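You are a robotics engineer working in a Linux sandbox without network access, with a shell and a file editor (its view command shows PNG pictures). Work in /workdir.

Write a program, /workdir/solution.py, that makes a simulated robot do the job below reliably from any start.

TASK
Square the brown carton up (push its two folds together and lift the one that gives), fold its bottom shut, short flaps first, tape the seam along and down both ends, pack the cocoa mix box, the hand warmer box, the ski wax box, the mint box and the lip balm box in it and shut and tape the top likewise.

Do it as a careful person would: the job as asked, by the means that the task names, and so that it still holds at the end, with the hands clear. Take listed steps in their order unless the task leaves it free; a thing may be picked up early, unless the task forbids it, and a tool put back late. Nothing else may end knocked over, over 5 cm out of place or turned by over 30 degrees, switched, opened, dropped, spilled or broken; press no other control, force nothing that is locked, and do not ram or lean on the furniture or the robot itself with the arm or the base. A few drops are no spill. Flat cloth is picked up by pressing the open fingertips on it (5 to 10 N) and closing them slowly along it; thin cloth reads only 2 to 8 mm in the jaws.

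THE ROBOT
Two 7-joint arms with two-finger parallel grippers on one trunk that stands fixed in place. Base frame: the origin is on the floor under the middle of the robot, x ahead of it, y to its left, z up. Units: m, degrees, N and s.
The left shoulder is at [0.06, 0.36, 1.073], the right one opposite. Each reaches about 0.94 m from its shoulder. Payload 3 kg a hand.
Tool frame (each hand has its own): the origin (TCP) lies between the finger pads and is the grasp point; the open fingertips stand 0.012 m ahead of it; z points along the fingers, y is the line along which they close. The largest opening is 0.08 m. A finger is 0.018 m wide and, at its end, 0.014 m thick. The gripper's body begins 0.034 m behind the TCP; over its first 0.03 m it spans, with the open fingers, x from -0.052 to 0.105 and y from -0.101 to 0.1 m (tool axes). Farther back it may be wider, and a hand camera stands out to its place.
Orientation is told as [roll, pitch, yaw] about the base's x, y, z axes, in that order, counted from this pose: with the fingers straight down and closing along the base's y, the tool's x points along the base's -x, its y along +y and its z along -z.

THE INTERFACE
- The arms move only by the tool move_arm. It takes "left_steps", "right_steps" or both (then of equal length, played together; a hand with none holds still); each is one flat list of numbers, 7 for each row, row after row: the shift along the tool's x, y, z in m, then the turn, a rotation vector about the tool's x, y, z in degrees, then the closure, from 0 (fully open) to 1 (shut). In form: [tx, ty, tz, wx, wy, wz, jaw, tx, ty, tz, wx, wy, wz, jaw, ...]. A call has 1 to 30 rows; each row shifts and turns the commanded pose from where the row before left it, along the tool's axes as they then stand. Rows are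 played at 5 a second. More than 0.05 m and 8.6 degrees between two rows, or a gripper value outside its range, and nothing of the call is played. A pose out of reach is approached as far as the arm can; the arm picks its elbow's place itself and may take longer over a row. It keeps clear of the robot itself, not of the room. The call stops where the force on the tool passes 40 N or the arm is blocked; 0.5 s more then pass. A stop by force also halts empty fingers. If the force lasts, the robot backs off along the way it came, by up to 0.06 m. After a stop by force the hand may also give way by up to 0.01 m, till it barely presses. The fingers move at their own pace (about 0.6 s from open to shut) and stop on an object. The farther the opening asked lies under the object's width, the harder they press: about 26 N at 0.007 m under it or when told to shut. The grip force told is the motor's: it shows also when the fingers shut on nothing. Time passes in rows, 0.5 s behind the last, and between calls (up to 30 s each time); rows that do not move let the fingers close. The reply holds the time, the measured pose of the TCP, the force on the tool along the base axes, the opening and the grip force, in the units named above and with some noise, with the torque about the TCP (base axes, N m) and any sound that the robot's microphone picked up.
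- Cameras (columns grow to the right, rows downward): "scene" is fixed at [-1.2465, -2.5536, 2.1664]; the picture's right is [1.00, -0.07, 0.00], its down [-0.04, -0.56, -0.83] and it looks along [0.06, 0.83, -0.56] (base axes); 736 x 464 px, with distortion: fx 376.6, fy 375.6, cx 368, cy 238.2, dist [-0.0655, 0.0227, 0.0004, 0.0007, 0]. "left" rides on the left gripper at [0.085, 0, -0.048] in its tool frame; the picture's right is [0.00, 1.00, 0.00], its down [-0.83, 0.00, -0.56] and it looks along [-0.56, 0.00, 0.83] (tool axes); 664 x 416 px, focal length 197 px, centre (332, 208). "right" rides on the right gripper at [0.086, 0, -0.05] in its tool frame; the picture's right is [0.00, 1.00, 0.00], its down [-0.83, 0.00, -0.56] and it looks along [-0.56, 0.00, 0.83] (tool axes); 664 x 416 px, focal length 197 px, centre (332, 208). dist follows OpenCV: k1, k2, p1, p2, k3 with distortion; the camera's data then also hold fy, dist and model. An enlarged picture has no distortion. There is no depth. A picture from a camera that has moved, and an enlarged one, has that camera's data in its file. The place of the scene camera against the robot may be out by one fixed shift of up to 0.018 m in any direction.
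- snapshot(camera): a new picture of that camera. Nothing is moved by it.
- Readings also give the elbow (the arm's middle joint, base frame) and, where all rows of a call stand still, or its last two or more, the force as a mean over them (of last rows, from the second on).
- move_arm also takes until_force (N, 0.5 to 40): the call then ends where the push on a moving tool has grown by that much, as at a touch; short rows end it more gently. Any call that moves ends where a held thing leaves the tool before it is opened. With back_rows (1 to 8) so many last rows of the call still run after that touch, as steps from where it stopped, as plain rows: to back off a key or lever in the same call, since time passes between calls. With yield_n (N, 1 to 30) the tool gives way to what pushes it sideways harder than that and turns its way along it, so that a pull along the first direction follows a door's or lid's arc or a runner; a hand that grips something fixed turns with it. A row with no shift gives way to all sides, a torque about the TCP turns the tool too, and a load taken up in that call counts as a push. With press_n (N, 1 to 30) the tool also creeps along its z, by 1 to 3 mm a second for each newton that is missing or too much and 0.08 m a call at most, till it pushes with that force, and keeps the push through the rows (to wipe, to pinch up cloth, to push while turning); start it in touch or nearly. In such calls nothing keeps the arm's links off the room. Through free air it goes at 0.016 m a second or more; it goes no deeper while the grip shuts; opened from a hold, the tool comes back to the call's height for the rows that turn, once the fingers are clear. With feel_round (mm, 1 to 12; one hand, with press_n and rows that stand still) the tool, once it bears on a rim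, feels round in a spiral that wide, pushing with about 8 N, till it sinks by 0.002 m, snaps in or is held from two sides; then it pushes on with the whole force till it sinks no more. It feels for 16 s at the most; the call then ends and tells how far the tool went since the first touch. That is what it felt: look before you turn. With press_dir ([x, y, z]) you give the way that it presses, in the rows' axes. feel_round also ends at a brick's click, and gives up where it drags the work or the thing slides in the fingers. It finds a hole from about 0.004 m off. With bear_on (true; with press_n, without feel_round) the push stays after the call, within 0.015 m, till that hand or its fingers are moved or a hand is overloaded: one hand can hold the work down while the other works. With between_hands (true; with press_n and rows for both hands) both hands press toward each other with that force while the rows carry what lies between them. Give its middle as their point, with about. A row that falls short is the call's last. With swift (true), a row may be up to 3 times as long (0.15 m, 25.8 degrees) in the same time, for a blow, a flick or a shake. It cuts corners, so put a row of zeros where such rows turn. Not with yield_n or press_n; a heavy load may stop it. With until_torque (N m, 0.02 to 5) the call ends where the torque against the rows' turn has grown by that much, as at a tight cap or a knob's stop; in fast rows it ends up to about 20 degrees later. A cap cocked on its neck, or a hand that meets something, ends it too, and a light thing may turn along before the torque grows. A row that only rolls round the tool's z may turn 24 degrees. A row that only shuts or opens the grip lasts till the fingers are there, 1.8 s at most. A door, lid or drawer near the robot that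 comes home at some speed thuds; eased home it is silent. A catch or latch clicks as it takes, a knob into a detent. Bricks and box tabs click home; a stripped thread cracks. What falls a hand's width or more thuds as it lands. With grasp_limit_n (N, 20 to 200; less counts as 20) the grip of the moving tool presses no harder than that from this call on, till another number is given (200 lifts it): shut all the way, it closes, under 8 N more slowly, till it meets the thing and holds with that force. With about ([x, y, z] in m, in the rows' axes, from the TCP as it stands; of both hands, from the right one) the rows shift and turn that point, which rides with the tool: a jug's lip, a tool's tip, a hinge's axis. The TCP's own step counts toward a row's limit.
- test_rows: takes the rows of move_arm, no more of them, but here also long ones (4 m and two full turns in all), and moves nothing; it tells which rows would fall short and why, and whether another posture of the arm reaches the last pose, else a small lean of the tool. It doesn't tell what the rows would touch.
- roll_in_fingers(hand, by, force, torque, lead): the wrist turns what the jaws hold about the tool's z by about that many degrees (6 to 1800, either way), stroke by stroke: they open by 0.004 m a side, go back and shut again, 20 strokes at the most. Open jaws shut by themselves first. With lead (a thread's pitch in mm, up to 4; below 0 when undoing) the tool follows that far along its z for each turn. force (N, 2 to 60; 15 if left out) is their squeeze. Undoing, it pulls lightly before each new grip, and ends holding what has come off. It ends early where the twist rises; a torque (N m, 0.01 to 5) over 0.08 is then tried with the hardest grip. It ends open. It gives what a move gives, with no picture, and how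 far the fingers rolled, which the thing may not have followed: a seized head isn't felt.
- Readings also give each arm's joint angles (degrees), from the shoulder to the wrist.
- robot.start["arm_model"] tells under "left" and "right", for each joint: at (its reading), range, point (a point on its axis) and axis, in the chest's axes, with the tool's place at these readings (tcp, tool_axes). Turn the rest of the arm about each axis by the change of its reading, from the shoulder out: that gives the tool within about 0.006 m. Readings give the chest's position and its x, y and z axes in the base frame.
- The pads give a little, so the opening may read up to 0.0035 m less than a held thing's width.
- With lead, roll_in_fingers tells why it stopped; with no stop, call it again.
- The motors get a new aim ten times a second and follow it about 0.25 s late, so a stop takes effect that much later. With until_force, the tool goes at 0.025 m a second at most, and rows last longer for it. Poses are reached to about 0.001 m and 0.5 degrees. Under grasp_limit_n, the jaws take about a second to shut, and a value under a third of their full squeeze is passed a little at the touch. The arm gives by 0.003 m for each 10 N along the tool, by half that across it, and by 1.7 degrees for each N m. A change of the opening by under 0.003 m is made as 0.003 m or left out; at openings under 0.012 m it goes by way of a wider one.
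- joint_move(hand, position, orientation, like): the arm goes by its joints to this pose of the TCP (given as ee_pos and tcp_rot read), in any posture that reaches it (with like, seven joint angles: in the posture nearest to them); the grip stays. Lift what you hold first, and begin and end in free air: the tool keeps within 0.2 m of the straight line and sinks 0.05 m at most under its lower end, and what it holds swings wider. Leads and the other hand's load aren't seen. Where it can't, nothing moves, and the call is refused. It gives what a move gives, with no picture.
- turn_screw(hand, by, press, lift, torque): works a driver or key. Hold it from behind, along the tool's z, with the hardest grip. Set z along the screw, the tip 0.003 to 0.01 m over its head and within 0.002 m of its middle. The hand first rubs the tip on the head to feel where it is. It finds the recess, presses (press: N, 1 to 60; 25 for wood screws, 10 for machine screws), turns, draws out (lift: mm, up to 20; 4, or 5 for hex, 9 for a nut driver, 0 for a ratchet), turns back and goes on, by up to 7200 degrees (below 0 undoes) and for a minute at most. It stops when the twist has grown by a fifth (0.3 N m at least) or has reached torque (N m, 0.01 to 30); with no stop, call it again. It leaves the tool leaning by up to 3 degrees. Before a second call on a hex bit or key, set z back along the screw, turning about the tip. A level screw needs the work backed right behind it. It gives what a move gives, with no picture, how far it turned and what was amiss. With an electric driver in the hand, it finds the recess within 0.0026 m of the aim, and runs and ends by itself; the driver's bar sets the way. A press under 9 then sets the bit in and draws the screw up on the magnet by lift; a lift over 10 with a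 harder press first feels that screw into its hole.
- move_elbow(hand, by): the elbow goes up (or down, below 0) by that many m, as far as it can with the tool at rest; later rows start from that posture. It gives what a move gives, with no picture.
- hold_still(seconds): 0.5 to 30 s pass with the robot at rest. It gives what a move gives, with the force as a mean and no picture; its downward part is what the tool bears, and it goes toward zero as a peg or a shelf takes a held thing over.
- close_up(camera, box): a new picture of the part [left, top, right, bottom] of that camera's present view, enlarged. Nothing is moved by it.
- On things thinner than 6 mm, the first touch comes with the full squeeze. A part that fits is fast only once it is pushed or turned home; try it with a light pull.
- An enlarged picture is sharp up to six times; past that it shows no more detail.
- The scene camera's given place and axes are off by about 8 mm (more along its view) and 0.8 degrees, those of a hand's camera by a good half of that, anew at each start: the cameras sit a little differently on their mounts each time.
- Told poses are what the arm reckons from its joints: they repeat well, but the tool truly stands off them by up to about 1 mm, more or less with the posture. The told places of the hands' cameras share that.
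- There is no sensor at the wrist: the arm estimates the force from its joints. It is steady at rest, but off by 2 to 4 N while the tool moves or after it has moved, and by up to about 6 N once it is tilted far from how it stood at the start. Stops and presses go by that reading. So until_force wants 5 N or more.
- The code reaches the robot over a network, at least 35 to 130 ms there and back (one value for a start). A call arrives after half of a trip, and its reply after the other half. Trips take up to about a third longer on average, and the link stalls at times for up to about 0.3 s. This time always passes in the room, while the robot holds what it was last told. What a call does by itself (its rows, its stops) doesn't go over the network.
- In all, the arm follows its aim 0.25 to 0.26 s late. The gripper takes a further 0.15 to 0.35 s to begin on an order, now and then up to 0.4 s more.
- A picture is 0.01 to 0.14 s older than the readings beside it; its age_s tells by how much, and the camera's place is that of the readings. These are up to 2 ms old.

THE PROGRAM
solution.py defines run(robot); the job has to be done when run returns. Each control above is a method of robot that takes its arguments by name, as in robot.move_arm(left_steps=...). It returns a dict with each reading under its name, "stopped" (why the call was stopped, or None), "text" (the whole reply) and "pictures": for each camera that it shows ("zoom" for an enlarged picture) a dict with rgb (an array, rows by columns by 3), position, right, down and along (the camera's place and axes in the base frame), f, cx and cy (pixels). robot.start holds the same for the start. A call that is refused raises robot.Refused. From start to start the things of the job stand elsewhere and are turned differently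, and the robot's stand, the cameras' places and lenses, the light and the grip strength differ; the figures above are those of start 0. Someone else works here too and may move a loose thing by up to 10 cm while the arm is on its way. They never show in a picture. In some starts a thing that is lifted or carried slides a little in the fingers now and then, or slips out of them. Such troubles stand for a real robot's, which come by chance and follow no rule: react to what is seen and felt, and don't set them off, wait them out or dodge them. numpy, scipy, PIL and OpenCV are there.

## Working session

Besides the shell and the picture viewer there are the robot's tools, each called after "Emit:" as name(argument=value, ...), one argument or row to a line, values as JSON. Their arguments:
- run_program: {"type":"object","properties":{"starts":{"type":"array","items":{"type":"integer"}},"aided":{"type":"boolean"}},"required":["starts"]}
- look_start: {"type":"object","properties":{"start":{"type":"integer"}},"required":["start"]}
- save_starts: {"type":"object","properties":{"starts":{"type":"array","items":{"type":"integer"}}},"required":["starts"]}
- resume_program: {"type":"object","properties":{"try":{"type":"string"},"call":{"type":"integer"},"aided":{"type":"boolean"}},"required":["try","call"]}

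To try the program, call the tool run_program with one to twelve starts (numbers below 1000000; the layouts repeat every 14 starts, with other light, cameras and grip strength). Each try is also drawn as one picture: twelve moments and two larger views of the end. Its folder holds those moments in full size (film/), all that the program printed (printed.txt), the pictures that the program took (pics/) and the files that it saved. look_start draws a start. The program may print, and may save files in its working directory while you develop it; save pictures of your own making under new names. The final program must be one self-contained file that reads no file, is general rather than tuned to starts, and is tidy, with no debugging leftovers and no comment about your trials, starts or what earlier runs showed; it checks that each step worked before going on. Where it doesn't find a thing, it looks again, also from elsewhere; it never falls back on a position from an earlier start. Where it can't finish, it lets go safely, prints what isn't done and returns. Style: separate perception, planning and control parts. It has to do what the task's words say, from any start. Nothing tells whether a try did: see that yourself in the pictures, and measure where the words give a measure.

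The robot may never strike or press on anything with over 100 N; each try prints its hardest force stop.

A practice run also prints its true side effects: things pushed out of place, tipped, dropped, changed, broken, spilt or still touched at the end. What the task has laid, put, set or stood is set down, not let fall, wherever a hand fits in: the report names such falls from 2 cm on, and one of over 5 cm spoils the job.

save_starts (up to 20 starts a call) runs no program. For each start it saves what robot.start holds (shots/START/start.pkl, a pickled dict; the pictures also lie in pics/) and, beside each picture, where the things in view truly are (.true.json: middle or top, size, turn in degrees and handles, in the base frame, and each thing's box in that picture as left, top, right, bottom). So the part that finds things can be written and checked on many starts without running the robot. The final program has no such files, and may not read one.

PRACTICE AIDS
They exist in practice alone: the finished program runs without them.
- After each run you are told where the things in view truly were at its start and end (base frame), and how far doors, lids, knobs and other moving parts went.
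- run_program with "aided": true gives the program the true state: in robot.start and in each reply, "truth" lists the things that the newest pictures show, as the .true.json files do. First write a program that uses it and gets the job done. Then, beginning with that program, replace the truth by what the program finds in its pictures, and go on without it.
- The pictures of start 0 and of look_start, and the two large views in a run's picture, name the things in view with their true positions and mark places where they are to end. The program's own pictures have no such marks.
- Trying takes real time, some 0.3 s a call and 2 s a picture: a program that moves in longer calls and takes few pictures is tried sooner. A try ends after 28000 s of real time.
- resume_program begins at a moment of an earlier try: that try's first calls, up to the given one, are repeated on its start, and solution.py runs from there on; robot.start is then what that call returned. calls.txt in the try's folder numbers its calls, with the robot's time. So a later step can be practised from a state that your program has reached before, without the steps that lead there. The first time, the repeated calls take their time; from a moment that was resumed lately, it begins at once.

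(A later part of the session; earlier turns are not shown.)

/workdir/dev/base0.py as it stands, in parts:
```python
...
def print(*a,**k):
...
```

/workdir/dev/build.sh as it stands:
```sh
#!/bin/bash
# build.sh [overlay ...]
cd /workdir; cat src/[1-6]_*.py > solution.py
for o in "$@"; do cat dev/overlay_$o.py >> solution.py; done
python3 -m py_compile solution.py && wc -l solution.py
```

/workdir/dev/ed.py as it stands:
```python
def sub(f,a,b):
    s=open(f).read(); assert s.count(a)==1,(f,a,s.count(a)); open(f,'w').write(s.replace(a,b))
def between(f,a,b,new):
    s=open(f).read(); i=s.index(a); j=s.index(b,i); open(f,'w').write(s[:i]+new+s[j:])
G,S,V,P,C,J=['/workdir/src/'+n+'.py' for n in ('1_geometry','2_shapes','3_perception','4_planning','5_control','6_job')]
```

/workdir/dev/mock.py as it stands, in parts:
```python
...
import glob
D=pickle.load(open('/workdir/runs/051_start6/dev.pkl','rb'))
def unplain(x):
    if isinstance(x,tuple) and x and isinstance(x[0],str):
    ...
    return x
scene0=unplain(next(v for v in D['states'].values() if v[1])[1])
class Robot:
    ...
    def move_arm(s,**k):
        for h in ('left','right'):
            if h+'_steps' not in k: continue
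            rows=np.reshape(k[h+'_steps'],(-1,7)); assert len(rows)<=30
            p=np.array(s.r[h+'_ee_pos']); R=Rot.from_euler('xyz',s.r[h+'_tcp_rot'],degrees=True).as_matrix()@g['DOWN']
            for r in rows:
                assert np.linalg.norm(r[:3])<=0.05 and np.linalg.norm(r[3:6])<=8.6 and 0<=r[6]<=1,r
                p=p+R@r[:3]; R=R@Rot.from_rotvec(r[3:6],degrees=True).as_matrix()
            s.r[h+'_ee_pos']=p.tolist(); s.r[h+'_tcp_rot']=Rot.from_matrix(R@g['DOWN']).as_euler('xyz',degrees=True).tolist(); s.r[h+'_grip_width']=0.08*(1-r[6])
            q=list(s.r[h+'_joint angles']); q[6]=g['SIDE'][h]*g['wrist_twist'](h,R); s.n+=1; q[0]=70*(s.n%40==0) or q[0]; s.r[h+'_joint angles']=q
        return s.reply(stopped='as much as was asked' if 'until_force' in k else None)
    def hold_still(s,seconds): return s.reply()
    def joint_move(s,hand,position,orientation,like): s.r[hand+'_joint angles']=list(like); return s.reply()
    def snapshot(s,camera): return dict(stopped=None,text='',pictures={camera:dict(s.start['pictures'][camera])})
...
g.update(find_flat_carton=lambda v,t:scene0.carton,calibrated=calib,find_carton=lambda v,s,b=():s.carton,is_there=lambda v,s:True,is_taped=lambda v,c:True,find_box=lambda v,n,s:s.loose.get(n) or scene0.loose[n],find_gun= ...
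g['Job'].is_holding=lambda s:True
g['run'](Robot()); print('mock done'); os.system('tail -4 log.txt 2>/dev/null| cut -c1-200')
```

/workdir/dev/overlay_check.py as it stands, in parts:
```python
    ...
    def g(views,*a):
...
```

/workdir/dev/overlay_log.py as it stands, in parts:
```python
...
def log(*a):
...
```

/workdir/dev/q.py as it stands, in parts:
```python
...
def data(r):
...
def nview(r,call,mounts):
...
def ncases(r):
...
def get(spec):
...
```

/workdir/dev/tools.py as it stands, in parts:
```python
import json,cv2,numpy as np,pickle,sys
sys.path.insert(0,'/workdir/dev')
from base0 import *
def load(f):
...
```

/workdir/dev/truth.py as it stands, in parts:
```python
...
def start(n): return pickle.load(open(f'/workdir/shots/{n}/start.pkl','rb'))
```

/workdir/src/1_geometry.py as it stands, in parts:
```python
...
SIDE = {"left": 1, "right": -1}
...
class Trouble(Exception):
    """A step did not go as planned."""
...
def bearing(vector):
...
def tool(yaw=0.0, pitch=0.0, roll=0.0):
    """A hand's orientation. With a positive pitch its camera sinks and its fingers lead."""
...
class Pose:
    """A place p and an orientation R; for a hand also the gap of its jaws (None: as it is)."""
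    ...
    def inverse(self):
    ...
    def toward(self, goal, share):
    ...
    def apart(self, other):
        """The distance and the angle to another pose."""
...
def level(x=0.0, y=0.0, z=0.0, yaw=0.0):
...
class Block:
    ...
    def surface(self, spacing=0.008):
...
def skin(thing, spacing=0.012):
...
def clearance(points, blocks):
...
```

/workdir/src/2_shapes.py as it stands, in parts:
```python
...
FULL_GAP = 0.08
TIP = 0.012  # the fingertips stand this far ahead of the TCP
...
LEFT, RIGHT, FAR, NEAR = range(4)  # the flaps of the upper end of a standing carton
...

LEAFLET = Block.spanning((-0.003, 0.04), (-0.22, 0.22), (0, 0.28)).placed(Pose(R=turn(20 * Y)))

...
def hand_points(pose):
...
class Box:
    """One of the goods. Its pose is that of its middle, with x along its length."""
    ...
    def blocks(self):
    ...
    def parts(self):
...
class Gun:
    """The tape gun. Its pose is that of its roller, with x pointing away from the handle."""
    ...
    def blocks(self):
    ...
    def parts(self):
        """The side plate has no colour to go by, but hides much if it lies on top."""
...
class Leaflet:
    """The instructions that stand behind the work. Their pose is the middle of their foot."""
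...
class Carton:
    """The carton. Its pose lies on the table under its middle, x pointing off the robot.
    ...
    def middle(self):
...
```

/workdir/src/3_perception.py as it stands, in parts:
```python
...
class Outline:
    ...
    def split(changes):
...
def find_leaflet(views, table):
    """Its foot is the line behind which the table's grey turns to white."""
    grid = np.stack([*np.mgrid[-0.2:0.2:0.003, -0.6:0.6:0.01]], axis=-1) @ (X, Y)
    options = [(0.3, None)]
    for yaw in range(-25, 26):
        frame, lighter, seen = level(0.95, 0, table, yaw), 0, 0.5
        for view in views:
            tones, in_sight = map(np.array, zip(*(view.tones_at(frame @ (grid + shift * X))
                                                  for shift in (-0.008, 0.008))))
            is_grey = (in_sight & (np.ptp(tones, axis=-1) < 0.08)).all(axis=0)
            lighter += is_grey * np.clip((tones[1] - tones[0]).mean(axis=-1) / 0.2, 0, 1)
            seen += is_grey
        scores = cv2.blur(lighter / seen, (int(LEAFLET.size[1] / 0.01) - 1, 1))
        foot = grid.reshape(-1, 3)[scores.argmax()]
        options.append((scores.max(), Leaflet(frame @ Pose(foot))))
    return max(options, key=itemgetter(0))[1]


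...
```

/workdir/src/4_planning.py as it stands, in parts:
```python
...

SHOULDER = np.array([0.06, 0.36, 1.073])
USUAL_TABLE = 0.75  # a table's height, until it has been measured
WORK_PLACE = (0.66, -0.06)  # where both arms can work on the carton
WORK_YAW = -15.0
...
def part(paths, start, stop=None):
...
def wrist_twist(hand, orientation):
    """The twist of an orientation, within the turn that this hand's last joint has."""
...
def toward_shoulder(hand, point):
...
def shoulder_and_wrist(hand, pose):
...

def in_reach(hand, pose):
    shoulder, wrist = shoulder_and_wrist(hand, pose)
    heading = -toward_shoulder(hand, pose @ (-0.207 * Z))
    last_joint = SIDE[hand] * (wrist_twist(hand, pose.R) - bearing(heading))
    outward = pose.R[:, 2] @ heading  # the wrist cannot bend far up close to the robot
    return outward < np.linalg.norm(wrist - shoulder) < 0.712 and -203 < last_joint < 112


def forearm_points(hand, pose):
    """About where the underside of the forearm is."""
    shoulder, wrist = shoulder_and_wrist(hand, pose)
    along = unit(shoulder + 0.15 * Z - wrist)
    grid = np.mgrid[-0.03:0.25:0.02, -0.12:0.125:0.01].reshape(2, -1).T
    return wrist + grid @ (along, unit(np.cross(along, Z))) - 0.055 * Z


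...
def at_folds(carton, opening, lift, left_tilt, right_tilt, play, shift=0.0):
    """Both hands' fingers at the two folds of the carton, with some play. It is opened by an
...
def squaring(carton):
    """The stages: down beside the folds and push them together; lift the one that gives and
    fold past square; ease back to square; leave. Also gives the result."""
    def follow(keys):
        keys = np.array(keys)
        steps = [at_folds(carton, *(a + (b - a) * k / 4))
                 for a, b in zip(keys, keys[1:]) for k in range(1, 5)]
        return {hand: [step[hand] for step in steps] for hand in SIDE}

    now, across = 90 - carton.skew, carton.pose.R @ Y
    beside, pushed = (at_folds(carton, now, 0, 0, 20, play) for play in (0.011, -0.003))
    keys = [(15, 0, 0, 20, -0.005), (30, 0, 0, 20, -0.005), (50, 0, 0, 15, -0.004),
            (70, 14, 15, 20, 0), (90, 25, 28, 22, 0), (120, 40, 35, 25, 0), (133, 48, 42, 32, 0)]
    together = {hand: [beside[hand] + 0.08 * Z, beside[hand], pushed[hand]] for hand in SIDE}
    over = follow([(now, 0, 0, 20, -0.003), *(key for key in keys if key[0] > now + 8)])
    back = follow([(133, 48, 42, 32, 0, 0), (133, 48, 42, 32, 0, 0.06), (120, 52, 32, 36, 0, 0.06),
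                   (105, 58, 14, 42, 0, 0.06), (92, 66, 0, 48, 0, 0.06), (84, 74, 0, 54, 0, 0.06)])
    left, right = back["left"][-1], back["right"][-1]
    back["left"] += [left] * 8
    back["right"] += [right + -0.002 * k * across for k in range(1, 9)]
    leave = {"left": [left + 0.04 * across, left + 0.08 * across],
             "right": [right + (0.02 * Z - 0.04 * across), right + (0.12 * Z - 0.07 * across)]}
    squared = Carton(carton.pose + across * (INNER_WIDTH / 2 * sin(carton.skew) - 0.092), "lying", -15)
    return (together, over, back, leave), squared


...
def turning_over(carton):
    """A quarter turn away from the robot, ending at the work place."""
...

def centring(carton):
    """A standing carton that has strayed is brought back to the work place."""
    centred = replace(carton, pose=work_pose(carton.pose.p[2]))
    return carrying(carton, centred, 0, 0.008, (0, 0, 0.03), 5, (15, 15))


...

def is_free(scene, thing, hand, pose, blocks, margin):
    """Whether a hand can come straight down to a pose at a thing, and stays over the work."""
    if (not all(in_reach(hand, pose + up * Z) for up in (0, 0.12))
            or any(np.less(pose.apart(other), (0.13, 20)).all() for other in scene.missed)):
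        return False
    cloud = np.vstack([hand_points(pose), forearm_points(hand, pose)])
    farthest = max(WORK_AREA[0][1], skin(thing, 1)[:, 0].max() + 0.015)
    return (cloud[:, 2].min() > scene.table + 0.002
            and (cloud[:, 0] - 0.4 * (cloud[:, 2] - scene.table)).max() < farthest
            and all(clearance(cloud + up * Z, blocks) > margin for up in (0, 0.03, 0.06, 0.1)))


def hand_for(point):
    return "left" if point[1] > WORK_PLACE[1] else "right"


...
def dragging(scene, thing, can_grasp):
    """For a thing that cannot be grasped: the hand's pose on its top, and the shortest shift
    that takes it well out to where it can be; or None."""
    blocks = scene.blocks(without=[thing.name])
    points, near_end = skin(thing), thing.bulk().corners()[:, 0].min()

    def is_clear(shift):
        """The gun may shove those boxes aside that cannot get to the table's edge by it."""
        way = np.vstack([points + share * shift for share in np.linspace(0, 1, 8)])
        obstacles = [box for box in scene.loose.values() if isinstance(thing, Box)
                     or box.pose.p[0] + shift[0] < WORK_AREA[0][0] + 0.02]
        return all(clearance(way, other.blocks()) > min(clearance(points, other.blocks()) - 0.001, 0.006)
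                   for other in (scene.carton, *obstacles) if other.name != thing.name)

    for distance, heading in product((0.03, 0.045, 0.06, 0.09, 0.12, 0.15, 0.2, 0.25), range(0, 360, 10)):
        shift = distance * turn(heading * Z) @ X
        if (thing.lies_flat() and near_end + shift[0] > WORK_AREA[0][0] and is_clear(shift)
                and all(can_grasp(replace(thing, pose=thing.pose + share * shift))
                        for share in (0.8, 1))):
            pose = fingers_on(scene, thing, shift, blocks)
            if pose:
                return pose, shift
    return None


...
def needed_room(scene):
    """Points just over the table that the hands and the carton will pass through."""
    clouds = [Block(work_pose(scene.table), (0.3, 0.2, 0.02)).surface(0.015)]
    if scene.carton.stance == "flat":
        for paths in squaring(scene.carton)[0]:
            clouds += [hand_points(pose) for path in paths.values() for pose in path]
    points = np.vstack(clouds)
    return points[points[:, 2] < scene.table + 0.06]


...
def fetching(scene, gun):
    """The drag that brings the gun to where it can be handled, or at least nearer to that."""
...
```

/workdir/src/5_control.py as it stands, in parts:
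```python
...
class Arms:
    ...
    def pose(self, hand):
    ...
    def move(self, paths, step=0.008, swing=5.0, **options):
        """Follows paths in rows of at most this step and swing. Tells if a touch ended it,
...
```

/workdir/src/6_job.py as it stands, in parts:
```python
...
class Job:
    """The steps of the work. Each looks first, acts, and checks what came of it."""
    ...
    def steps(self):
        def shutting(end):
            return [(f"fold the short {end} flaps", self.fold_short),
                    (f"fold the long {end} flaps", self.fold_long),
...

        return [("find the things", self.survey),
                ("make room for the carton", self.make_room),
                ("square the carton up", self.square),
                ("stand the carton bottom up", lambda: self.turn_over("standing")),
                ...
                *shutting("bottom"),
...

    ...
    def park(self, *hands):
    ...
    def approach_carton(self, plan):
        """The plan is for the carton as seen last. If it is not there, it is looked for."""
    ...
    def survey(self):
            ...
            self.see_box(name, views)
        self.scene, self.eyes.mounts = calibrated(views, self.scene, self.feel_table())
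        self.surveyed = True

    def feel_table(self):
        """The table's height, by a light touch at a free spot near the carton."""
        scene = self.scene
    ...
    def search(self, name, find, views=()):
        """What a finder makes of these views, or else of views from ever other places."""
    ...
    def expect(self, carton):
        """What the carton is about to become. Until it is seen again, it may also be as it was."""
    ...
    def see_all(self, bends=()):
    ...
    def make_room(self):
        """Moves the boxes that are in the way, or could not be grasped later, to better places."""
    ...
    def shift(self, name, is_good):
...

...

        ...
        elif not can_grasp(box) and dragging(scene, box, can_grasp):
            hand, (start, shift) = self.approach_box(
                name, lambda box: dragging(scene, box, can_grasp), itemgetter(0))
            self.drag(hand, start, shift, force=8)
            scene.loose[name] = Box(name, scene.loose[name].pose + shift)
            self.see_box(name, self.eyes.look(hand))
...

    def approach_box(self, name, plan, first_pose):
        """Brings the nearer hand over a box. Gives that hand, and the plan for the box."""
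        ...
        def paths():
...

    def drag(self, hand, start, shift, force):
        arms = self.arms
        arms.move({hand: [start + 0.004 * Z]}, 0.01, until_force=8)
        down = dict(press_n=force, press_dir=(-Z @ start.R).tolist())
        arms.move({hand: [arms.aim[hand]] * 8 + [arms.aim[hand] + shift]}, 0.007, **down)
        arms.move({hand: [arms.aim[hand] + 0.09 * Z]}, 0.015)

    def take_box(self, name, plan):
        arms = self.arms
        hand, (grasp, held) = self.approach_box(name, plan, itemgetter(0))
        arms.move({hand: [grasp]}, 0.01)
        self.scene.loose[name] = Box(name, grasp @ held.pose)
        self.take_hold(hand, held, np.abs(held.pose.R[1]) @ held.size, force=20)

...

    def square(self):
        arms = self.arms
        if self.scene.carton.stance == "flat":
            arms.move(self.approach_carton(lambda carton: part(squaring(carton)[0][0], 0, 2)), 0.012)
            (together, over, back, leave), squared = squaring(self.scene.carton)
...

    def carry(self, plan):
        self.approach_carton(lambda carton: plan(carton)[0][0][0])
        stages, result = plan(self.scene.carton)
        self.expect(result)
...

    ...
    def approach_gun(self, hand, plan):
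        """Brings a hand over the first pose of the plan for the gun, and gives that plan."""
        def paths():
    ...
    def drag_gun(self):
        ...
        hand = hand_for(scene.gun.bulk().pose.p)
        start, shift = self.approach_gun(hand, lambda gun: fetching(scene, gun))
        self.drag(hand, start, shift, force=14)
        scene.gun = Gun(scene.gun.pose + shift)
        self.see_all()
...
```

```bash
cd /workdir; cat > /tmp/e.py <<'E'
import sys; sys.path.insert(0,'/workdir/dev')
from ed import *
sub(V,'(-0.008, 0.008))))','(-0.006, 0.006))))')
sub(V,'.mean(axis=-1) / 0.2, 0, 1)','.mean(axis=-1) / 0.15, 0, 1)')
sub(S,'(-0.003, 0.04), (-0.22','(-0.005, 0.04), (-0.22')
between(P,'def is_free(','def hand_for','''def is_free(scene, hand, pose, blocks, margin):
    """Whether a hand can come straight down to a pose."""
    if (not all(in_reach(hand, pose + up * Z) for up in (0, 0.12))
            or any(np.less(pose.apart(other), (0.13, 20)).all() for other in scene.missed)):
        return False
    cloud = np.vstack([hand_points(pose), forearm_points(hand, pose)])
    return (cloud[:, 2].min() > scene.table + 0.002
            and all(clearance(cloud + up * Z, blocks) > margin for up in (0, 0.03, 0.06, 0.1)))


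''')
s=open(P).read()
import re
s=re.sub(r'is_free\(scene, (box|thing|gun), ','is_free(scene, ',s); open(P,'w').write(s)
sub(P,'for other in (scene.carton, *obstacles) if other.name != thing.name)','for other in (scene.carton, scene.leaflet, *obstacles)\n                   if other and other.name != thing.name)')
sub(J,'''self.feel_table())
''','''self.feel_table())
        with suppress(Trouble):  # the job can be done without it
            self.scene.leaflet = self.search(
                Leaflet.name, lambda views: find_leaflet(views, self.scene.table), views)
''')
between(J,'    def drag(self','    def take_box','''    def drag(self, hand, start, shift, force):
        arms = self.arms
        arms.move({hand: [start + 0.004 * Z]}, 0.01, until_force=8)
        down = dict(press_n=force, press_dir=(-Z @ start.R).tolist())
        arms.move({hand: [arms.aim[hand]] * 6}, **down)
        is_borne = arms.aim[hand].p[2] > start.p[2] - 0.01
        if is_borne:
            arms.move({hand: [arms.aim[hand]] * 4 + [arms.aim[hand] + shift]}, 0.007, **down)
        arms.move({hand: [arms.aim[hand] + 0.09 * Z]}, 0.015)
        if not is_borne:
            raise Trouble("nothing is felt under the fingers")

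''')
E
python3 /tmp/e.py; dev/build.sh; cd dev; cat > scenes.py <<'E'
from q import *
out={}
for r in '70_14 61_1 61_2 61_3 63_4 63_5 70_20 70_21 63_8 70_23 63_10 63_11 70_26 70_13'.split():
    k,calls,a,o,t,mo=[c for c in ncases(r) if c[0]=='calib'][-1]
    L=find_leaflet([nview(r,c,mo) for c in calls],o[0].table)
    raw=[c for c in data(r)['cases'] if c[0]=='calib'][-1][3][0]
    out[int(r.split('_')[1])%14]=(raw,L.pose.p,L.pose.R); print(r,L.pose.p.round(3),round(L.pose.yaw))
pickle.dump(out,open('/workdir/dev/scenes.pkl','wb'))
E
python3 scenes.py | tr '\n' ';'; python3 - <<'E'
s=open('/workdir/dev/mock.py').read()
s=s.replace("D=pickle.load(open('/workdir/runs/051_start6/dev.pkl','rb'))\n","LAY=int(sys.argv[1]) if sys.argv[1:] else 6; D=pickle.load(open('/workdir/dev/scenes.pkl','rb'))[LAY]\n")
s=s.replace("scene0=unplain(next(v for v in D['states'].values() if v[1])[1])","scene0=unplain(D[0]); LEAF=g['Leaflet'](g['Pose'](D[1],D[2])); NEAR={}; ACT=[]; import traceback")
s=s.replace("                p=p+R@r[:3]; R=R@Rot.from_rotvec(r[3:6],degrees=True).as_matrix()\n","""                p=p+R@r[:3]; R=R@Rot.from_rotvec(r[3:6],degrees=True).as_matrix()
                if p[0]>0.62:
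                    po=g['Pose'](p,R,0.08*(1-r[6])); pts=g['hand_points'](po); H=JOB[0].held
                    if H and H[0]==h: pts=np.vstack([pts,po@np.vstack([b.surface(0.03) for _,b in H[1].parts()])])
                    who=[x.name for x in traceback.extract_stack() if x.name not in('move','move_arm','call','guide','grip','press','press_roller')][-1]; NEAR[who]=min(NEAR.get(who,1),g['clearance'](pts,LEAF.blocks()))
""")
s=s.replace("g['Job'].is_holding=lambda s:True\n","""g['Job'].is_holding=lambda s:True; g['find_leaflet']=lambda v,t:LEAF; JOB=[]
def spy(n):
    f=getattr(g['Job'],n)
    def call(s,*a,**k):
        JOB[:]=[s]
        if n!='survey': ACT.append(n[:4]+':'+str(a[0])[:3])
        return f(s,*a,**k)
    setattr(g['Job'],n,call)
for n in ('survey','drag','take_box','topple'): spy(n)
""")
s=s.replace("print('mock done');","print('mock done',LAY,' '.join(ACT[:-5]),{k:round(v*1000) for k,v in NEAR.items() if v<0.02});")
open('/workdir/dev/mock.py','w').write(s)
E
echo; time (seq 0 13 | OMP_NUM_THREADS=1 xargs -P2 -n1 python3 mock.py 2>&1 | tail -30)
```

```text
2275 solution.py
70_14 [ 0.941 -0.18   0.74 ] -6;61_1 [ 0.997 -0.118  0.74 ] 2;61_2 [ 0.917 -0.116  0.74 ] -12;61_3 [ 0.999 -0.02   0.74 ] 0;63_4 [ 0.929 -0.119  0.739] -2;63_5 [ 0.952 -0.14   0.74 ] 3;70_20 [ 0.963 -0.1    0.74 ] -2;70_21 [ 0.992 -0.084  0.74 ] -5;63_8 [ 0.999 -0.12   0.74 ] 0;70_23 [0.968 0.029 0.74 ] -3;63_10 [ 0.996 -0.12   0.739] 0;63_11 [0.924 0.016 0.739] 9;70_26 [0.993 0.04  0.74 ] 0;70_13 [ 0.971 -0.149  0.74 ] 3;
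mock done 0 drag:rig take:lip take:min take:ski {'drag': 12, 'take_box': 11, 'take_hold': 11}
mock done 1 take:lip take:ski take:min {}
mock done 2 take:coc take:lip take:min {'tape_far_wall': 10}
mock done 3 take:coc take:min take:lip {}
mock done 4 take:coc take:min {}
mock done 5 take:coc take:min {}
mock done 6 drag:rig take:lip take:min {'take_box': 9, 'take_hold': 9}
mock done 7 take:lip take:ski take:min {}
mock done 8 take:lip take:coc {}
mock done 9 drag:lef take:coc take:ski take:min {}
mock done 10 take:ski {}
mock done 11 take:coc take:min {'travel': 16, 'approach': 16, 'take_box': 10, 'take_hold': 10}
mock done 12 take:lip take:coc {}
mock done 13  {}
real	1m58.301s
user	3m45.741s
sys	0m3.111s
```

```bash
cd /workdir/dev; cat > t4.py <<'E'
from q import *
D=pickle.load(open('scenes.pkl','rb'))
def st(paths): return {h[0]:round(1000*max(np.linalg.norm(np.subtract(*shoulder_and_wrist(h,p))) for p in path))*(1 if all(in_reach(h,p) for p in path) else -1) for h,path in paths.items()}
cs=[unplain(m,D[k][0]).carton for k in range(14)]+[Carton(level(.7,.029,.74,-32),'flat',88),Carton(level(.714,.07,.74,-38),'flat',2)]
for k,c in enumerate(cs):
    stages,sq=squaring(c); tv=turning_over(sq)[0]
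    print(k,c.pose.p[:2].round(3),round(c.pose.yaw),*[list(st(s).values()) for s in stages],'|',*[list(st(s).values()) for s,_ in (tv[0],tv[1],tv[4])],sq.pose.p[:2].round(3))
E
python3 t4.py
```

```text
0 [ 0.707 -0.079] -21 [685, -487] [684, -523] [692, -555] [683, 469] | [691, 431] [690, 449] [670, -508] [ 0.701 -0.094]
1 [ 0.699 -0.161] -11 [672, 521] [673, 525] [702, 541] [688, 525] | [634, 505] [644, 510] [668, 508] [ 0.696 -0.178]
2 [ 0.734 -0.078] -4 [650, 582] [650, 588] [680, 604] [666, 584] | [611, 564] [621, 569] [667, 554] [ 0.732 -0.095]
3 [ 0.692 -0.007] 9 [548, 604] [549, 602] [593, 618] [572, 615] | [491, 602] [507, 602] [668, 582] [ 0.694 -0.023]
4 [ 0.704 -0.106] -12 [659, 520] [659, 535] [680, -557] [669, 516] | [634, 490] [640, 499] [668, 508] [ 0.701 -0.123]
5 [ 0.724 -0.12 ] 1 [640, 595] [641, 592] [684, 610] [664, 608] | [583, 597] [599, 596] [668, 574] [ 0.725 -0.137]
6 [0.692 0.008] -16 [629, -506] [629, -545] [638, -579] [626, 485] | [640, 444] [638, 465] [668, -508] [ 0.688 -0.008]
7 [ 0.686 -0.068] -18 [650, -480] [650, -511] [656, -542] [651, 464] | [649, 427] [649, 444] [668, 508] [ 0.68  -0.084]
8 [ 0.75 -0.12] 0 [667, 614] [667, 612] [707, 628] [689, 626] | [613, 613] [627, 613] [668, 592] [ 0.75  -0.137]
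9 [ 0.713 -0.058] -3 [622, 567] [622, 575] [652, 591] [637, 568] | [585, 546] [594, 552] [667, 537] [ 0.712 -0.075]
10 [ 0.671 -0.098] -2 [593, 529] [594, 528] [632, 542] [614, 537] | [544, 521] [558, 523] [668, 510] [ 0.671 -0.114]
11 [ 0.715 -0.003] -16 [652, -526] [652, -563] [660, -595] [650, 506] | [661, 467] [659, 486] [668, 509] [ 0.71 -0.02]
12 [ 0.7   -0.093] -22 [684, -478] [684, -512] [689, -544] [683, 461] | [689, 422] [688, 440] [670, 508] [ 0.694 -0.108]
13 [ 0.719 -0.076] -9 [653, 547] [653, 562] [675, -583] [664, 542] | [628, 516] [634, 525] [668, 514] [ 0.717 -0.092]
14 [0.7   0.029] -32 [688, -471] [709, -535] [-733, -582] [676, -442] | [-744, -389] [-732, -422] [697, -508] [0.691 0.015]
15 [0.714 0.07 ] -38 [682, -527] [704, -519] [-735, -544] [669, -399] | [-749, -342] [-736, -379] [697, -508] [ 0.659 -0.   ]
```

```bash
cd /workdir; cp dev/overlay_exp.py dev/overlay_exp_gundrop.py; cat > /tmp/e.py <<'E'
import sys; sys.path.insert(0,'/workdir/dev')
from ed import *
sub(P,'''SHOULDER = np.array([0.06, 0.36, 1.073])
''','''SHOULDER = np.array([0.06, 0.36, 1.073])
FULL_STRETCH = 0.712  # from a shoulder to its wrist
''')
between(P,'def in_reach(','def forearm_points','''def stretch(hand, pose):
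    return np.linalg.norm(np.subtract(*shoulder_and_wrist(hand, pose)))


def in_reach(hand, pose):
    heading = -toward_shoulder(hand, pose @ (-0.207 * Z))
    last_joint = SIDE[hand] * (wrist_twist(hand, pose.R) - bearing(heading))
    outward = pose.R[:, 2] @ heading  # the wrist cannot bend far up close to the robot
    return outward < stretch(hand, pose) < FULL_STRETCH and -203 < last_joint < 112


''')
sub(P,'''    beside, pushed = (at_folds(carton, now, 0, 0, 20, play) for play in (0.011, -0.003))
''','''    tilt = np.clip(now - 50, 0, 40)  # keeps the left hand off a wall that is up already
    first, push = (now + tilt / 10, tilt / 10, tilt, 20), -0.003 - tilt / 8000
    beside, pushed = (at_folds(carton, *first, play) for play in (0.011, push))
''')
sub(P,'over = follow([(now, 0, 0, 20, -0.003), *','over = follow([(*first, push), *')
sub(P,'''def centring(carton):''','''def place_to_square(carton):
    """The flat carton as it is, or else moved to where the arms can reach round it."""
    best = level(WORK_PLACE[0] + 0.03, WORK_PLACE[1], carton.pose.p[2], WORK_YAW / 2)
    for share in np.linspace(0, 1, 9):
        moved = replace(carton, pose=carton.pose.toward(best, share))
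        stages, squared = squaring(moved)
        most = max(stretch(hand, pose) for paths in (*stages, turning_over(squared)[0][0][0])
                   for hand, path in paths.items() for pose in path)
        if most < FULL_STRETCH - 0.02 * (share > 0) and moved.pose.apart(best)[1] < 20 - 4 * (share > 0):
            break
    return moved if share > 0 and carton.skew > 70 else carton


def sliding(scene, moved):
    """The fingers' poses on the flat carton as it lies and as it is to lie."""
    carton, blocks = scene.carton, scene.blocks(without=[Carton.name])
    for nearer, hand in product((0, 0.035, 0.07, 0.1), ("right", "left")):
        fingers = Pose((-nearer, 0, 2 * carton.middle.p[2] - 2 * scene.table + TIP), tool(), FULL_GAP)
        way = [carton.pose @ fingers, moved.pose @ fingers]
        if all(is_free(scene, hand, pose, blocks, 0.005) for pose in way):
            return {hand: [way[0] + 0.12 * Z, *way]}
    raise Trouble("the carton is out of reach")


def centring(carton):''')
between(P,'''    if scene.carton.stance == "flat":
        for paths''','    points = np.vstack(clouds)','''    if scene.carton.stance == "flat":
        carton = place_to_square(scene.carton)
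        clouds += [skin(carton)] * (carton is not scene.carton)
        for paths in squaring(carton)[0]:
            clouds += [hand_points(pose) for path in paths.values() for pose in path]
''')
sub(P,'''the hand's pose on its top, and the shortest shift
    that takes it well out to where it can be; or None."""''','''the hand's poses on its top before and after the
    shortest shift that takes it well out to where it can be; or None."""''')
sub(P,'return pose, shift','return pose, pose + shift')
sub(J,'hand, (start, shift) = self.approach_box(','hand, (start, end) = self.approach_box(')
sub(J,'''self.drag(hand, start, shift, force=8)
            scene.loose[name] = Box(name, scene.loose[name].pose + shift)''','''self.drag(hand, start, end, force=8)
            scene.loose[name] = Box(name, scene.loose[name].pose + (end.p - start.p))''')
sub(J,'''        start, shift = self.approach_gun(hand, lambda gun: fetching(scene, gun))
        self.drag(hand, start, shift, force=14)
        scene.gun = Gun(scene.gun.pose + shift)''','''        start, end = self.approach_gun(hand, lambda gun: fetching(scene, gun))
        self.drag(hand, start, end, force=14)
        scene.gun = Gun(scene.gun.pose + (end.p - start.p))''')
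sub(J,'def drag(self, hand, start, shift, force):','def drag(self, hand, start, end, force):')
sub(J,'''            arms.move({hand: [arms.aim[hand]] * 4 + [arms.aim[hand] + shift]}, 0.007, **down)''','''            arms.move({hand: [arms.aim[hand]] * 4 + [arms.aim[hand] @ start.inverse() @ end]},
                      0.007, 2, **down)''')
sub(J,'''                ("make room for the carton", self.make_room),
''','''                ("make room for the carton", self.make_room),
''')
between(J,'''    def square(self):''','''            arms.move(self.approach_carton(lambda carton: part(squaring''','''    def bring_in_reach(self):
        for _ in range(3):
            self.make_room()
            moved = place_to_square(self.scene.carton)
            if moved is self.scene.carton:
                return
            self.park(*SIDE)
            for hand, way in self.approach_carton(lambda carton: sliding(self.scene, moved)).items():
                self.expect(moved)
                self.drag(hand, *way, force=10)
            self.see_all()
        raise Trouble("the carton does not come within reach")

    def square(self):
        arms = self.arms
        if self.scene.carton.stance == "flat":
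            self.bring_in_reach()
''')
sub(J,'''    def carry(self, plan):
''','''    def carry(self, plan):
        self.make_room()
''')
E
python3 /tmp/e.py; cat > dev/overlay_exp.py <<'E'

# ---------------- experiment: carton far off, and lost while squaring ----------------
_steps2=Job.steps
def _exp_steps(s):
    st=_steps2(s)
    def misplace():
        c=s.scene.carton; moved=replace(c,pose=level(c.pose.p[0]+0.035,c.pose.p[1]-0.01,c.pose.p[2],c.pose.yaw-14))
        s.park(*SIDE)
        for hand,way in s.approach_carton(lambda carton: sliding(s.scene,moved)).items():
            s.expect(moved); s.drag(hand,*way,force=10)
        s.see_all(); log('MISPLACED')
    w=s.arms.wait; first=[1]
    def wait(t):
        w(t)
        if t==10 and first: first.pop(); raise Trouble('deliberate')
    s.arms.wait=wait
    return st[:2]+[('misplace',misplace)]+st[2:4]
Job.steps=_exp_steps
E
dev/build.sh log check exp; python3 dev/mock.py 4 | cut -c1-200;  python3 dev/mock.py 13 | cut -c1-200
```

```text
2491 solution.py
  117 t0.0 turn_over>carry l[755,83,917]F[0,0,0]w60 q[0,0,0,120,0,60,79] r[671,-231,917]F[0,0,0]w60 q[0,0,0,120,0,60,109]  heard: rip, rip, rip, rip
  118 t0.0 search>travel l[613,118,1089]F[0,0,0]w80 q[0,0,0,120,0,60,-7] r[568,-219,1089]F[0,0,0]w80 q[0,0,0,120,0,60,8]  heard: rip, rip, rip, rip
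  121 t0.0 park>travel l[560,280,1079]F[0,0,0]w80 q[0,0,0,120,0,60,0] r[560,-400,1079]F[0,0,0]w80 q[0,0,0,120,0,60,0]  heard: rip, rip, rip, rip
END call 121 t 0.0 real 10 cpu 11
Trying to square the carton up: deliberate.
mock done 4  {}
  77 t0.0 turn_over>carry l[755,83,917]F[0,0,0]w60 q[1,-15,0,138,0,57,79] r[671,-231,917]F[0,0,0]w60 q[0,0,0,120,0,60,109]  heard: rip, rip, rip, rip
  78 t0.0 search>travel l[613,118,1090]F[0,0,0]w80 q[1,-15,0,138,0,57,-7] r[568,-219,1090]F[0,0,0]w80 q[0,0,0,120,0,60,8]  heard: rip, rip, rip, rip
  81 t0.0 park>travel l[560,280,1080]F[0,0,0]w80 q[1,-15,0,138,0,57,0] r[560,-400,1080]F[0,0,0]w80 q[0,0,0,120,0,60,0]  heard: rip, rip, rip, rip
END call 81 t 0.0 real 6 cpu 6
Trying to square the carton up: deliberate.
mock done 13  {}
```

Emit:
run_program(
  starts=[4,13],
  aided=true,
)

```text
start 4: the program ran to its end; ended at 290 s after 156 calls; force stops 0; side effects: none; picture: runs/071_start4/film.png
truly, at the start (base frame, m): cocoa mix box middle [0.884, 0.185, 0.758], turned 113.0 degrees; brown carton inside top [0.677, -0.024, 0.818], turned -102.0 degrees; hand warmer box middle [0.758, 0.17, 0.758], turned -166.0 degrees; ski wax box middle [0.665, 0.261, 0.754], turned -163.0 degrees; mint box middle [0.653, -0.345, 0.752], turned 127.0 degrees; lip balm box middle [0.859, -0.377, 0.751], turned 153.0 degrees; brown carton back bottom flap middle [0.603, -0.161, 0.751], turned to 0.0 degrees (shut 90.0, open 0.0); brown carton back wall middle [0.69, -0.179, 0.751], turned to 178.0 degrees (shut 90.0, open 0.0); brown carton back top flap middle [0.777, -0.198, 0.751], turned to 0.0 degrees (shut 90.0, open 0.0); brown carton left bottom flap middle [0.644, 0.019, 0.748], turned to 0.0 degrees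 (shut 90.0, open 0.0); brown carton front bottom flap middle [0.633, -0.015, 0.742], turned to 0.0 degrees (shut 90.0, open 0.0); brown carton left wall middle [0.727, 0.002, 0.748], turned to 2.0 degrees (shut 90.0, open 0.0); brown carton front top flap middle [0.807, -0.051, 0.742], turned to 0.0 degrees (shut 90.0, open 0.0)
truly, at the end (base frame, m): brown carton middle [0.754, -0.068, 0.742], turned -132.0 degrees; cocoa mix box middle [0.814, 0.304, 0.758], turned 90.0 degrees; brown carton inside top [0.721, -0.038, 0.818], turned -132.0 degrees; hand warmer box middle [0.764, 0.198, 0.758], turned 0.0 degrees; ski wax box middle [0.665, 0.261, 0.754], turned -163.0 degrees; mint box middle [0.638, -0.374, 0.752], turned 180.0 degrees; lip balm box middle [0.859, -0.377, 0.751], turned 153.0 degrees; brown carton back bottom flap middle [0.685, -0.011, 0.896], turned to -0.3 degrees (shut 90.0, open 0.0); brown carton left bottom flap middle [0.765, 0.071, 0.819], turned to -0.7 degrees (shut 90.0, open 0.0); brown carton back wall middle [0.752, -0.07, 0.895], turned to 91.4 degrees (shut 90.0, open 0.0); brown carton back top flap middle [0.818, -0.13, 0.895], turned to 0.3 degrees (shut 90.0, open 0.0); brown carton right wall middle [0.678, -0.152, 0.819], turned to 88.6 degrees (shut 90.0, open 0.0); brown carton right top flap middle [0.741, -0.209, 0.818], turned to 0.0 degrees (shut 90.0, open 0.0); brown carton left wall middle [0.827, 0.014, 0.819], turned to 88.6 degrees (shut 90.0, open 0.0); brown carton right bottom flap middle [0.615, -0.096, 0.818], turned to -0.0 degrees (shut 90.0, open 0.0); brown carton left top flap middle [0.891, -0.042, 0.819], turned to 0.0 degrees (shut 90.0, open 0.0)
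truly, parts that move: brown carton back bottom flap turns from 90 (shut) to 0 (open) degrees: 0 at the start, -0.3 to 0.3 on the way, -0.3 at the end; brown carton back wall turns from 90 (shut) to 0 (open) degrees: 178 at the start, 45 to 178 on the way, 91.4 at the end; brown carton back top flap turns from 90 (shut) to 0 (open) degrees: 0 at the start, 0 to 0.3 on the way, 0.3 at the end; brown carton left bottom flap turns from 90 (shut) to 0 (open) degrees: 0 at the start, -0.7 to 0.1 on the way, -0.7 at the end; brown carton front bottom flap turns from 90 (shut) to 0 (open) degrees: 0 at the start, 0 to 1 on the way, 1 at the end; brown carton left wall turns from 90 (shut) to 0 (open) degrees: 2 at the start, 2 to 135 on the way, 88.6 at the end; brown carton front top flap turns from 90 (shut) to 0 (open) degrees: 0 at the start, 0 to 1.3 on the way, 1.2 at the end; brown carton left top flap turns from 90 (shut) to 0 (open) degrees: 0 at the start, 0 to 0 on the way, 0 at the end
Trying to square the carton up: deliberate.
Trying to square the carton up: the left arm cannot reach a pose.
Trying to square the carton up: the left arm cannot reach a pose.
Trying to square the carton up: the left arm cannot reach a pose.
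Trying to square the carton up: the left arm cannot reach a pose.
Trying to let go: the left arm cannot reach a pose.
Trying to let go: the left arm cannot reach a pose.
Trying to let go: the left arm cannot reach a pose.
Trying to let go: the left arm cannot reach a pose.
Trying to let go: the left arm cannot reach a pose.
Not done: square the carton up; stand the carton bottom up.

start 13: the program ran to its end; ended at 376 s after 177 calls; force stops 1, the hardest at 51 N; side effects: none; picture: runs/071_start13/film.png
truly, at the start (base frame, m): brown carton middle [0.731, -0.002, 0.742], turned -99.0 degrees; cocoa mix box middle [0.866, 0.187, 0.758], turned -17.0 degrees; brown carton inside top [0.687, 0.005, 0.818], turned -99.0 degrees; hand warmer box middle [0.672, 0.302, 0.758], turned -157.0 degrees; ski wax box middle [0.637, 0.188, 0.754], turned 47.0 degrees; mint box middle [0.763, -0.333, 0.752], turned -29.0 degrees; lip balm box middle [0.88, -0.3, 0.751], turned -141.0 degrees; brown carton left bottom flap middle [0.652, 0.046, 0.748], turned to 0.0 degrees (shut 90.0, open 0.0); brown carton front bottom flap middle [0.643, 0.012, 0.742], turned to 0.0 degrees (shut 90.0, open 0.0); brown carton left wall middle [0.736, 0.032, 0.748], turned to 2.0 degrees (shut 90.0, open 0.0)
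truly, at the end (base frame, m): brown carton middle [0.681, 0.015, 0.866], turned 165.0 degrees; cocoa mix box middle [0.765, 0.248, 0.758], turned 60.0 degrees; brown carton inside top [0.661, -0.06, 0.911], turned 165.0 degrees; hand warmer box middle [0.672, 0.302, 0.758], turned -157.0 degrees; ski wax box middle [0.637, 0.188, 0.754], turned 47.0 degrees; mint box middle [0.763, -0.333, 0.752], turned -29.0 degrees; lip balm box middle [0.741, -0.424, 0.751], turned 91.0 degrees; brown carton back bottom flap middle [0.641, -0.134, 0.955], turned to 0.3 degrees (shut 90.0, open 0.0); brown carton front bottom flap middle [0.681, 0.014, 0.955], turned to 0.6 degrees (shut 90.0, open 0.0); brown carton right bottom flap middle [0.553, -0.031, 0.951], turned to 0.1 degrees (shut 90.0, open 0.0); brown carton back wall middle [0.641, -0.134, 0.866], turned to 90.5 degrees (shut 90.0, open 0.0); brown carton right wall middle [0.553, -0.031, 0.866], turned to 89.5 degrees (shut 90.0, open 0.0); brown carton left bottom flap middle [0.769, -0.088, 0.951], turned to 0.2 degrees (shut 90.0, open 0.0); brown carton back top flap middle [0.641, -0.133, 0.778], turned to 1.0 degrees (shut 90.0, open 0.0); brown carton front top flap middle [0.681, 0.014, 0.778], turned to 0.8 degrees (shut 90.0, open 0.0); brown carton left wall middle [0.769, -0.088, 0.866], turned to 89.5 degrees (shut 90.0, open 0.0)
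truly, parts that move: brown carton left bottom flap turns from 90 (shut) to 0 (open) degrees: 0 at the start, 0 to 0.2 on the way, 0.2 at the end; brown carton front bottom flap turns from 90 (shut) to 0 (open) degrees: 0 at the start, 0 to 0.9 on the way, 0.6 at the end; brown carton left wall turns from 90 (shut) to 0 (open) degrees: 2 at the start, 2 to 135 on the way, 89.5 at the end; brown carton right bottom flap turns from 90 (shut) to 0 (open) degrees: -0 at the start, -0 to 0.1 on the way, 0.1 at the end; brown carton back bottom flap turns from 90 (shut) to 0 (open) degrees: 0 at the start, 0 to 0.3 on the way, 0.3 at the end; brown carton right wall turns from 90 (shut) to 0 (open) degrees: 2 at the start, 2 to 135 on the way, 89.5 at the end; brown carton back wall turns from 90 (shut) to 0 (open) degrees: 178 at the start, 45 to 178 on the way, 90.5 at the end; brown carton right top flap turns from 90 (shut) to 0 (open) degrees: -0 at the start, -0 to 0.1 on the way, 0.1 at the end
Trying to square the carton up: deliberate.
Trying to square the carton up: stopped in row 18 (right hand): the force on the tool passed its limit at 51 N (the readings are from after the stop); the commanded pose is now the measured one.
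Trying to square the carton up: the carton has not stayed square.
```

```bash
cd /workdir; for s in 4 13; do sed -n '/== misplace/,$p' runs/071_start$s/log.txt | grep "==\|drag\|see carton\|square \|TROUBLE\|recover>recover\|out of" | sed 's/ q\[[^]]*\]//g; s/stops so far.*N//; s/\[0,0,0,0,0,0,0,0\]//' | cut -c1-170 | head -$((s==4?36:62)); done
```

```text
(no output)
```

```bash
cd /workdir; for s in 4 13; do grep -B14 -A400 MISPLACED runs/071_start$s/log.txt | grep "==\|drag\|see carton\|square \|TROUBLE\|recover>recover\|out of" | sed 's/ q\[[^]]*\]//g; s/stops so far.*N//; s/\[0,0,0,0,0,0,0,0\]//' | cut -c1-160 | head -$((s==4?32:62)); echo; done
```

```text
  49 t89.9 misplace>drag r[702,-104,768]F[-1,-3,0]w80 
  50 t91.7 misplace>drag r[702,-104,765]F[-1,-3,8]w80 
  51 t94.4 misplace>drag r[737,-112,765]F[-3,1,11]w80 
  52 t96.2 misplace>drag r[736,-116,848]F[0,-2,-2]w80 
   see carton [54, 55]: flat[736,-114,739] yaw-22.2 skew88.0  ag0.96  
== square the carton up (call 58, t 102.1)
  76 t141.2 bring_in_reach>drag r[736,-113,769]F[0,-1,1]w80  [766,-45,742]-112/0
  77 t142.9 bring_in_reach>drag r[736,-114,765]F[-4,-2,10]w80  [766,-45,742]-112/0
  78 t145.5 bring_in_reach>drag r[715,-87,765]F[3,-3,10]w80  [738,-16,742]-106/0
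  79 t147.2 bring_in_reach>drag r[712,-86,848]F[-1,1,-3]w80  [738,-16,742]-106/0
   see carton [81, 82]: flat[716,-89,739] yaw-16.0 skew88.2  ag0.97  
  90 t160.5 attempt>square l[774,114,755]F[2,-1,1]w40 r[660,-282,756]F[2,0,-1]w40  [738,-16,742]-106/0
  91 t162.5 attempt>square l[772,104,755]F[2,6,0]w40 r[663,-271,755]F[-1,-7,-1]w40  [740,-10,742]-106/0
  92 t169.1 attempt>square l[765,81,855]F[0,1,-1]w40 r[690,-180,891]F[-2,-4,2]w40 l wall98 [736,-24,795]-106/29
  93 t171.6 attempt>square l[753,38,909]F[-1,2,0]w40 r[702,-140,900]F[-1,-3,0]w40 l wall135 [729,-46,824]-106/48
TROUBLE square the carton up deliberate
== recover (call 94)
  95 t183.5 _logged_recover>recover r[701,-141,919]F[0,-3,-3]w40 l wall135 [726,-55,833]-106/41
  96 t185.2 _logged_recover>recover r[700,-140,1034]F[-1,0,0]w40 l wall87 [721,-78,743]-112/1 heard: thud
  97 t186.6 _logged_recover>recover l[752,36,929]F[-2,-1,0]w40 l wall87 [725,-76,742]-114/0
  98 t188.3 _logged_recover>recover l[752,36,1049]F[-2,0,1]w40 l wall87 [725,-76,742]-114/0
   see carton [100, 101]: flat[723,-80,739] yaw-23.8 skew3.1  ag0.79 MOVED 0.028 8  
== square the carton up (call 105, t 197.7)
  115 t226.4 shift>lay_box_down l[640,152,815]F[0,-1,0]w51  [749,-65,742]-131/0 left hand out of reach, approached as far as the arm can: row 17 (row 17: joint 
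  116 t227.1 shift>lay_box_down l[640,152,814]F[0,-1,0]w51  [749,-65,742]-131/0 left hand out of reach, approached as far as the arm can: row 1 (row 1: joint 7 
TROUBLE square the carton up the left arm cannot reach a pose
== recover (call 116)
  118 t229.5 _logged_recover>recover l[640,152,834]F[1,-2,-3]w51  [750,-65,747]-131/3
  119 t232.2 _logged_recover>recover l[640,152,1032]F[0,-1,-2]w51  [754,-68,742]-132/0
   see carton [127, 128]: flat[753,-69,739] yaw-41.5 skew1.4  ag0.78 MOVED 0.032 18  
== square the carton up (call 132, t 253.8)
  133 t258.6 approach>travel l[773,98,936]F[-1,-1,0]w40 r[648,-210,1003]F[0,-1,0]w40  [754,-68,742]-132/0 left hand out of reach, approached as far as the arm c

  21 t48.8 misplace>drag r[717,-76,768]F[1,0,1]w80  [731,-2,742]-99/0
  22 t50.6 misplace>drag r[718,-76,765]F[0,-1,10]w80  [731,-2,742]-99/0
  23 t53.3 misplace>drag r[752,-83,764]F[-4,3,10]w80  [778,-13,742]-110/0
  24 t55.1 misplace>drag r[752,-86,848]F[0,0,-1]w80  [778,-13,742]-110/0
   see carton [26, 27]: flat[753,-83,740] yaw-20.2 skew88.2  ag0.90  
== square the carton up (call 30, t 60.8)
  34 t71.2 bring_in_reach>drag r[751,-83,767]F[2,0,1]w80 
  35 t72.9 bring_in_reach>drag r[752,-83,765]F[0,0,9]w80 
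  36 t75.3 bring_in_reach>drag r[723,-72,765]F[5,-2,8]w80 
  37 t77.0 bring_in_reach>drag r[720,-72,848]F[2,0,-1]w80 
   see carton [39, 40]: flat[725,-71,740] yaw-15.0 skew88.2  ag0.90  
  48 t90.2 attempt>square l[781,132,756]F[1,0,-1]w40 r[672,-264,755]F[-2,0,3]w40  [744,0,742]-105/0
  49 t92.2 attempt>square l[779,124,756]F[3,7,0]w40 r[675,-254,755]F[-2,-6,-2]w40  [746,10,742]-105/0
  50 t98.7 attempt>square l[772,100,855]F[1,4,-2]w40 r[700,-162,892]F[1,-3,2]w40 l wall99 [741,-5,795]-105/29
  51 t101.3 attempt>square l[761,57,910]F[0,6,-2]w40 r[710,-123,898]F[1,-4,-2]w40 l wall135 [735,-26,824]-105/49
TROUBLE square the carton up deliberate
== recover (call 52)
  53 t113.2 _logged_recover>recover r[710,-123,918]F[0,-5,-2]w40 l wall135 [733,-35,833]-105/42
  54 t115.0 _logged_recover>recover r[710,-122,1034]F[1,0,-2]w40 l wall87 [714,-61,744]-109/1 heard: thud
  55 t116.3 _logged_recover>recover l[760,55,929]F[-1,0,-2]w40 l wall87 [716,-57,742]-111/0
  56 t118.1 _logged_recover>recover l[760,55,1049]F[-1,2,-2]w40 l wall87 [716,-57,742]-111/0
   see carton [58, 59]: flat[716,-60,740] yaw-20.5 skew3.6  ag0.80 MOVED 0.028 5  
== square the carton up (call 62, t 125.3)
  96 t184.7 attempt>square l[766,75,755]F[-1,1,3]w39 r[672,-179,906]F[-1,1,-1]w40 l wall87 [716,-57,742]-111/0
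  97 t187.3 attempt>square l[762,66,763]F[3,9,-2]w39 r[678,-165,905]F[-5,-2,15]w40 l wall94 [717,-58,744]-111/1
  98 t191.1 attempt>square l[739,0,908]F[2,6,-1]w39 r[673,-178,901]F[-1,-5,3]w40 l wall135 [706,-90,818]-111/44
  100 t205.7 attempt>square l[752,33,932]F[1,5,0]w39 r[670,-191,885]F[-2,-2,1]w40 l wall111 [726,-42,823]-111/48  (the readings are from after the stop); the co
TROUBLE square the carton up stopped in row 18 (right hand): the force on the tool passed its limit at 51 N (the readings are from after the stop); the commande
== recover (call 100)
  101 t207.1 _logged_recover>recover r[670,-189,905]F[1,-1,-2]w40 l wall75 [740,-5,742]-111/0 
  102 t209.0 _logged_recover>recover r[670,-190,1035]F[0,1,-2]w40 l wall75 [740,-5,742]-111/0 
  103 t210.4 _logged_recover>recover l[752,33,951]F[0,1,-2]w39 l wall75 [740,-5,742]-111/0 
  104 t211.9 _logged_recover>recover l[752,33,1035]F[0,0,-1]w39 l wall75 [740,-5,742]-111/0 
   see carton [106, 107]: flat[734,-22,740] yaw-20.6 skew15.8  ag0.87 MOVED 0.128 0  
== square the carton up (call 110, t 219.4)
  128 t250.6 attempt>square l[790,127,755]F[2,1,1]w40 r[684,-157,901]F[0,0,1]w41 l wall75 [740,-5,742]-111/0 
  129 t252.9 attempt>square l[785,115,762]F[3,6,-1]w40 r[690,-144,903]F[-7,-4,20]w41 l wall80 [740,-5,743]-111/0 
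  130 t257.5 attempt>square l[762,50,910]F[0,2,-2]w40 r[698,-123,900]F[1,0,-1]w41 l wall65 [748,13,742]-111/0 
  132 t274.6 attempt>square l[756,33,964]F[2,0,-1]w40 r[673,-190,796]F[2,0,-1]w41 l wall29 [749,5,786]-111/24 
  133 t277.2 attempt>square l[750,20,969]F[2,0,0]w40 r[665,-211,774]F[1,0,-1]w41 l wall21 [749,6,781]-111/21 
  134 t280.4 attempt>square l[779,94,969]F[2,-1,0]w40 r[645,-260,893]F[0,-2,-1]w41 l wall39 [752,13,742]-111/0 
   see carton [136, 137]: flat[732,-41,740] yaw-21.5 skew51.1  ag0.70 MOVED 0.054 1 4s 
TROUBLE square the carton up the carton has not stayed square
== recover (call 137)
   see carton [139, 140]: flat[732,-40,740] yaw-21.4 skew51.1  ag0.75  
== square the carton up (call 144, t 296.1)
  149 t303.6 attempt>square l[801,140,753]F[1,-1,0]w40 r[664,-211,848]F[2,-1,1]w40 l wall39 [752,13,742]-111/0 
  150 t305.6 attempt>square l[799,132,757]F[5,7,0]w40 r[669,-202,847]F[-1,-8,6]w40 l wall40 [754,21,743]-111/1 
  151 t311.7 attempt>square l[773,68,910]F[2,3,-1]w40 r[705,-106,899]F[-2,-5,-1]w40 l wall135 [740,-13,824]-111/49 
  153 t328.9 attempt>square l[767,51,964]F[2,-1,1]w40 r[679,-172,794]F[1,0,-1]w40  [749,10,846]-111/71 
  154 t331.4 attempt>square l[761,37,968]F[0,-1,0]w40 r[671,-192,774]F[3,1,-2]w40 l wall80 [742,-7,852]-111/80 
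  155 t334.6 attempt>square l[790,111,968]F[0,-1,0]w40 r[651,-242,892]F[1,0,-1]w40 l wall80 [742,-7,852]-111/80 
   see carton [157, 158]: lying[716,-78,740] yaw-21.1 skew-9.6  ag0.74  
== stand the carton bottom up (call 162, t 347.3)
   see carton [175, 176]: standing[662,-58,740] yaw-15.0 skew-0.1 [1,-1,0,1,0,0,0,0] ag0.74  
```

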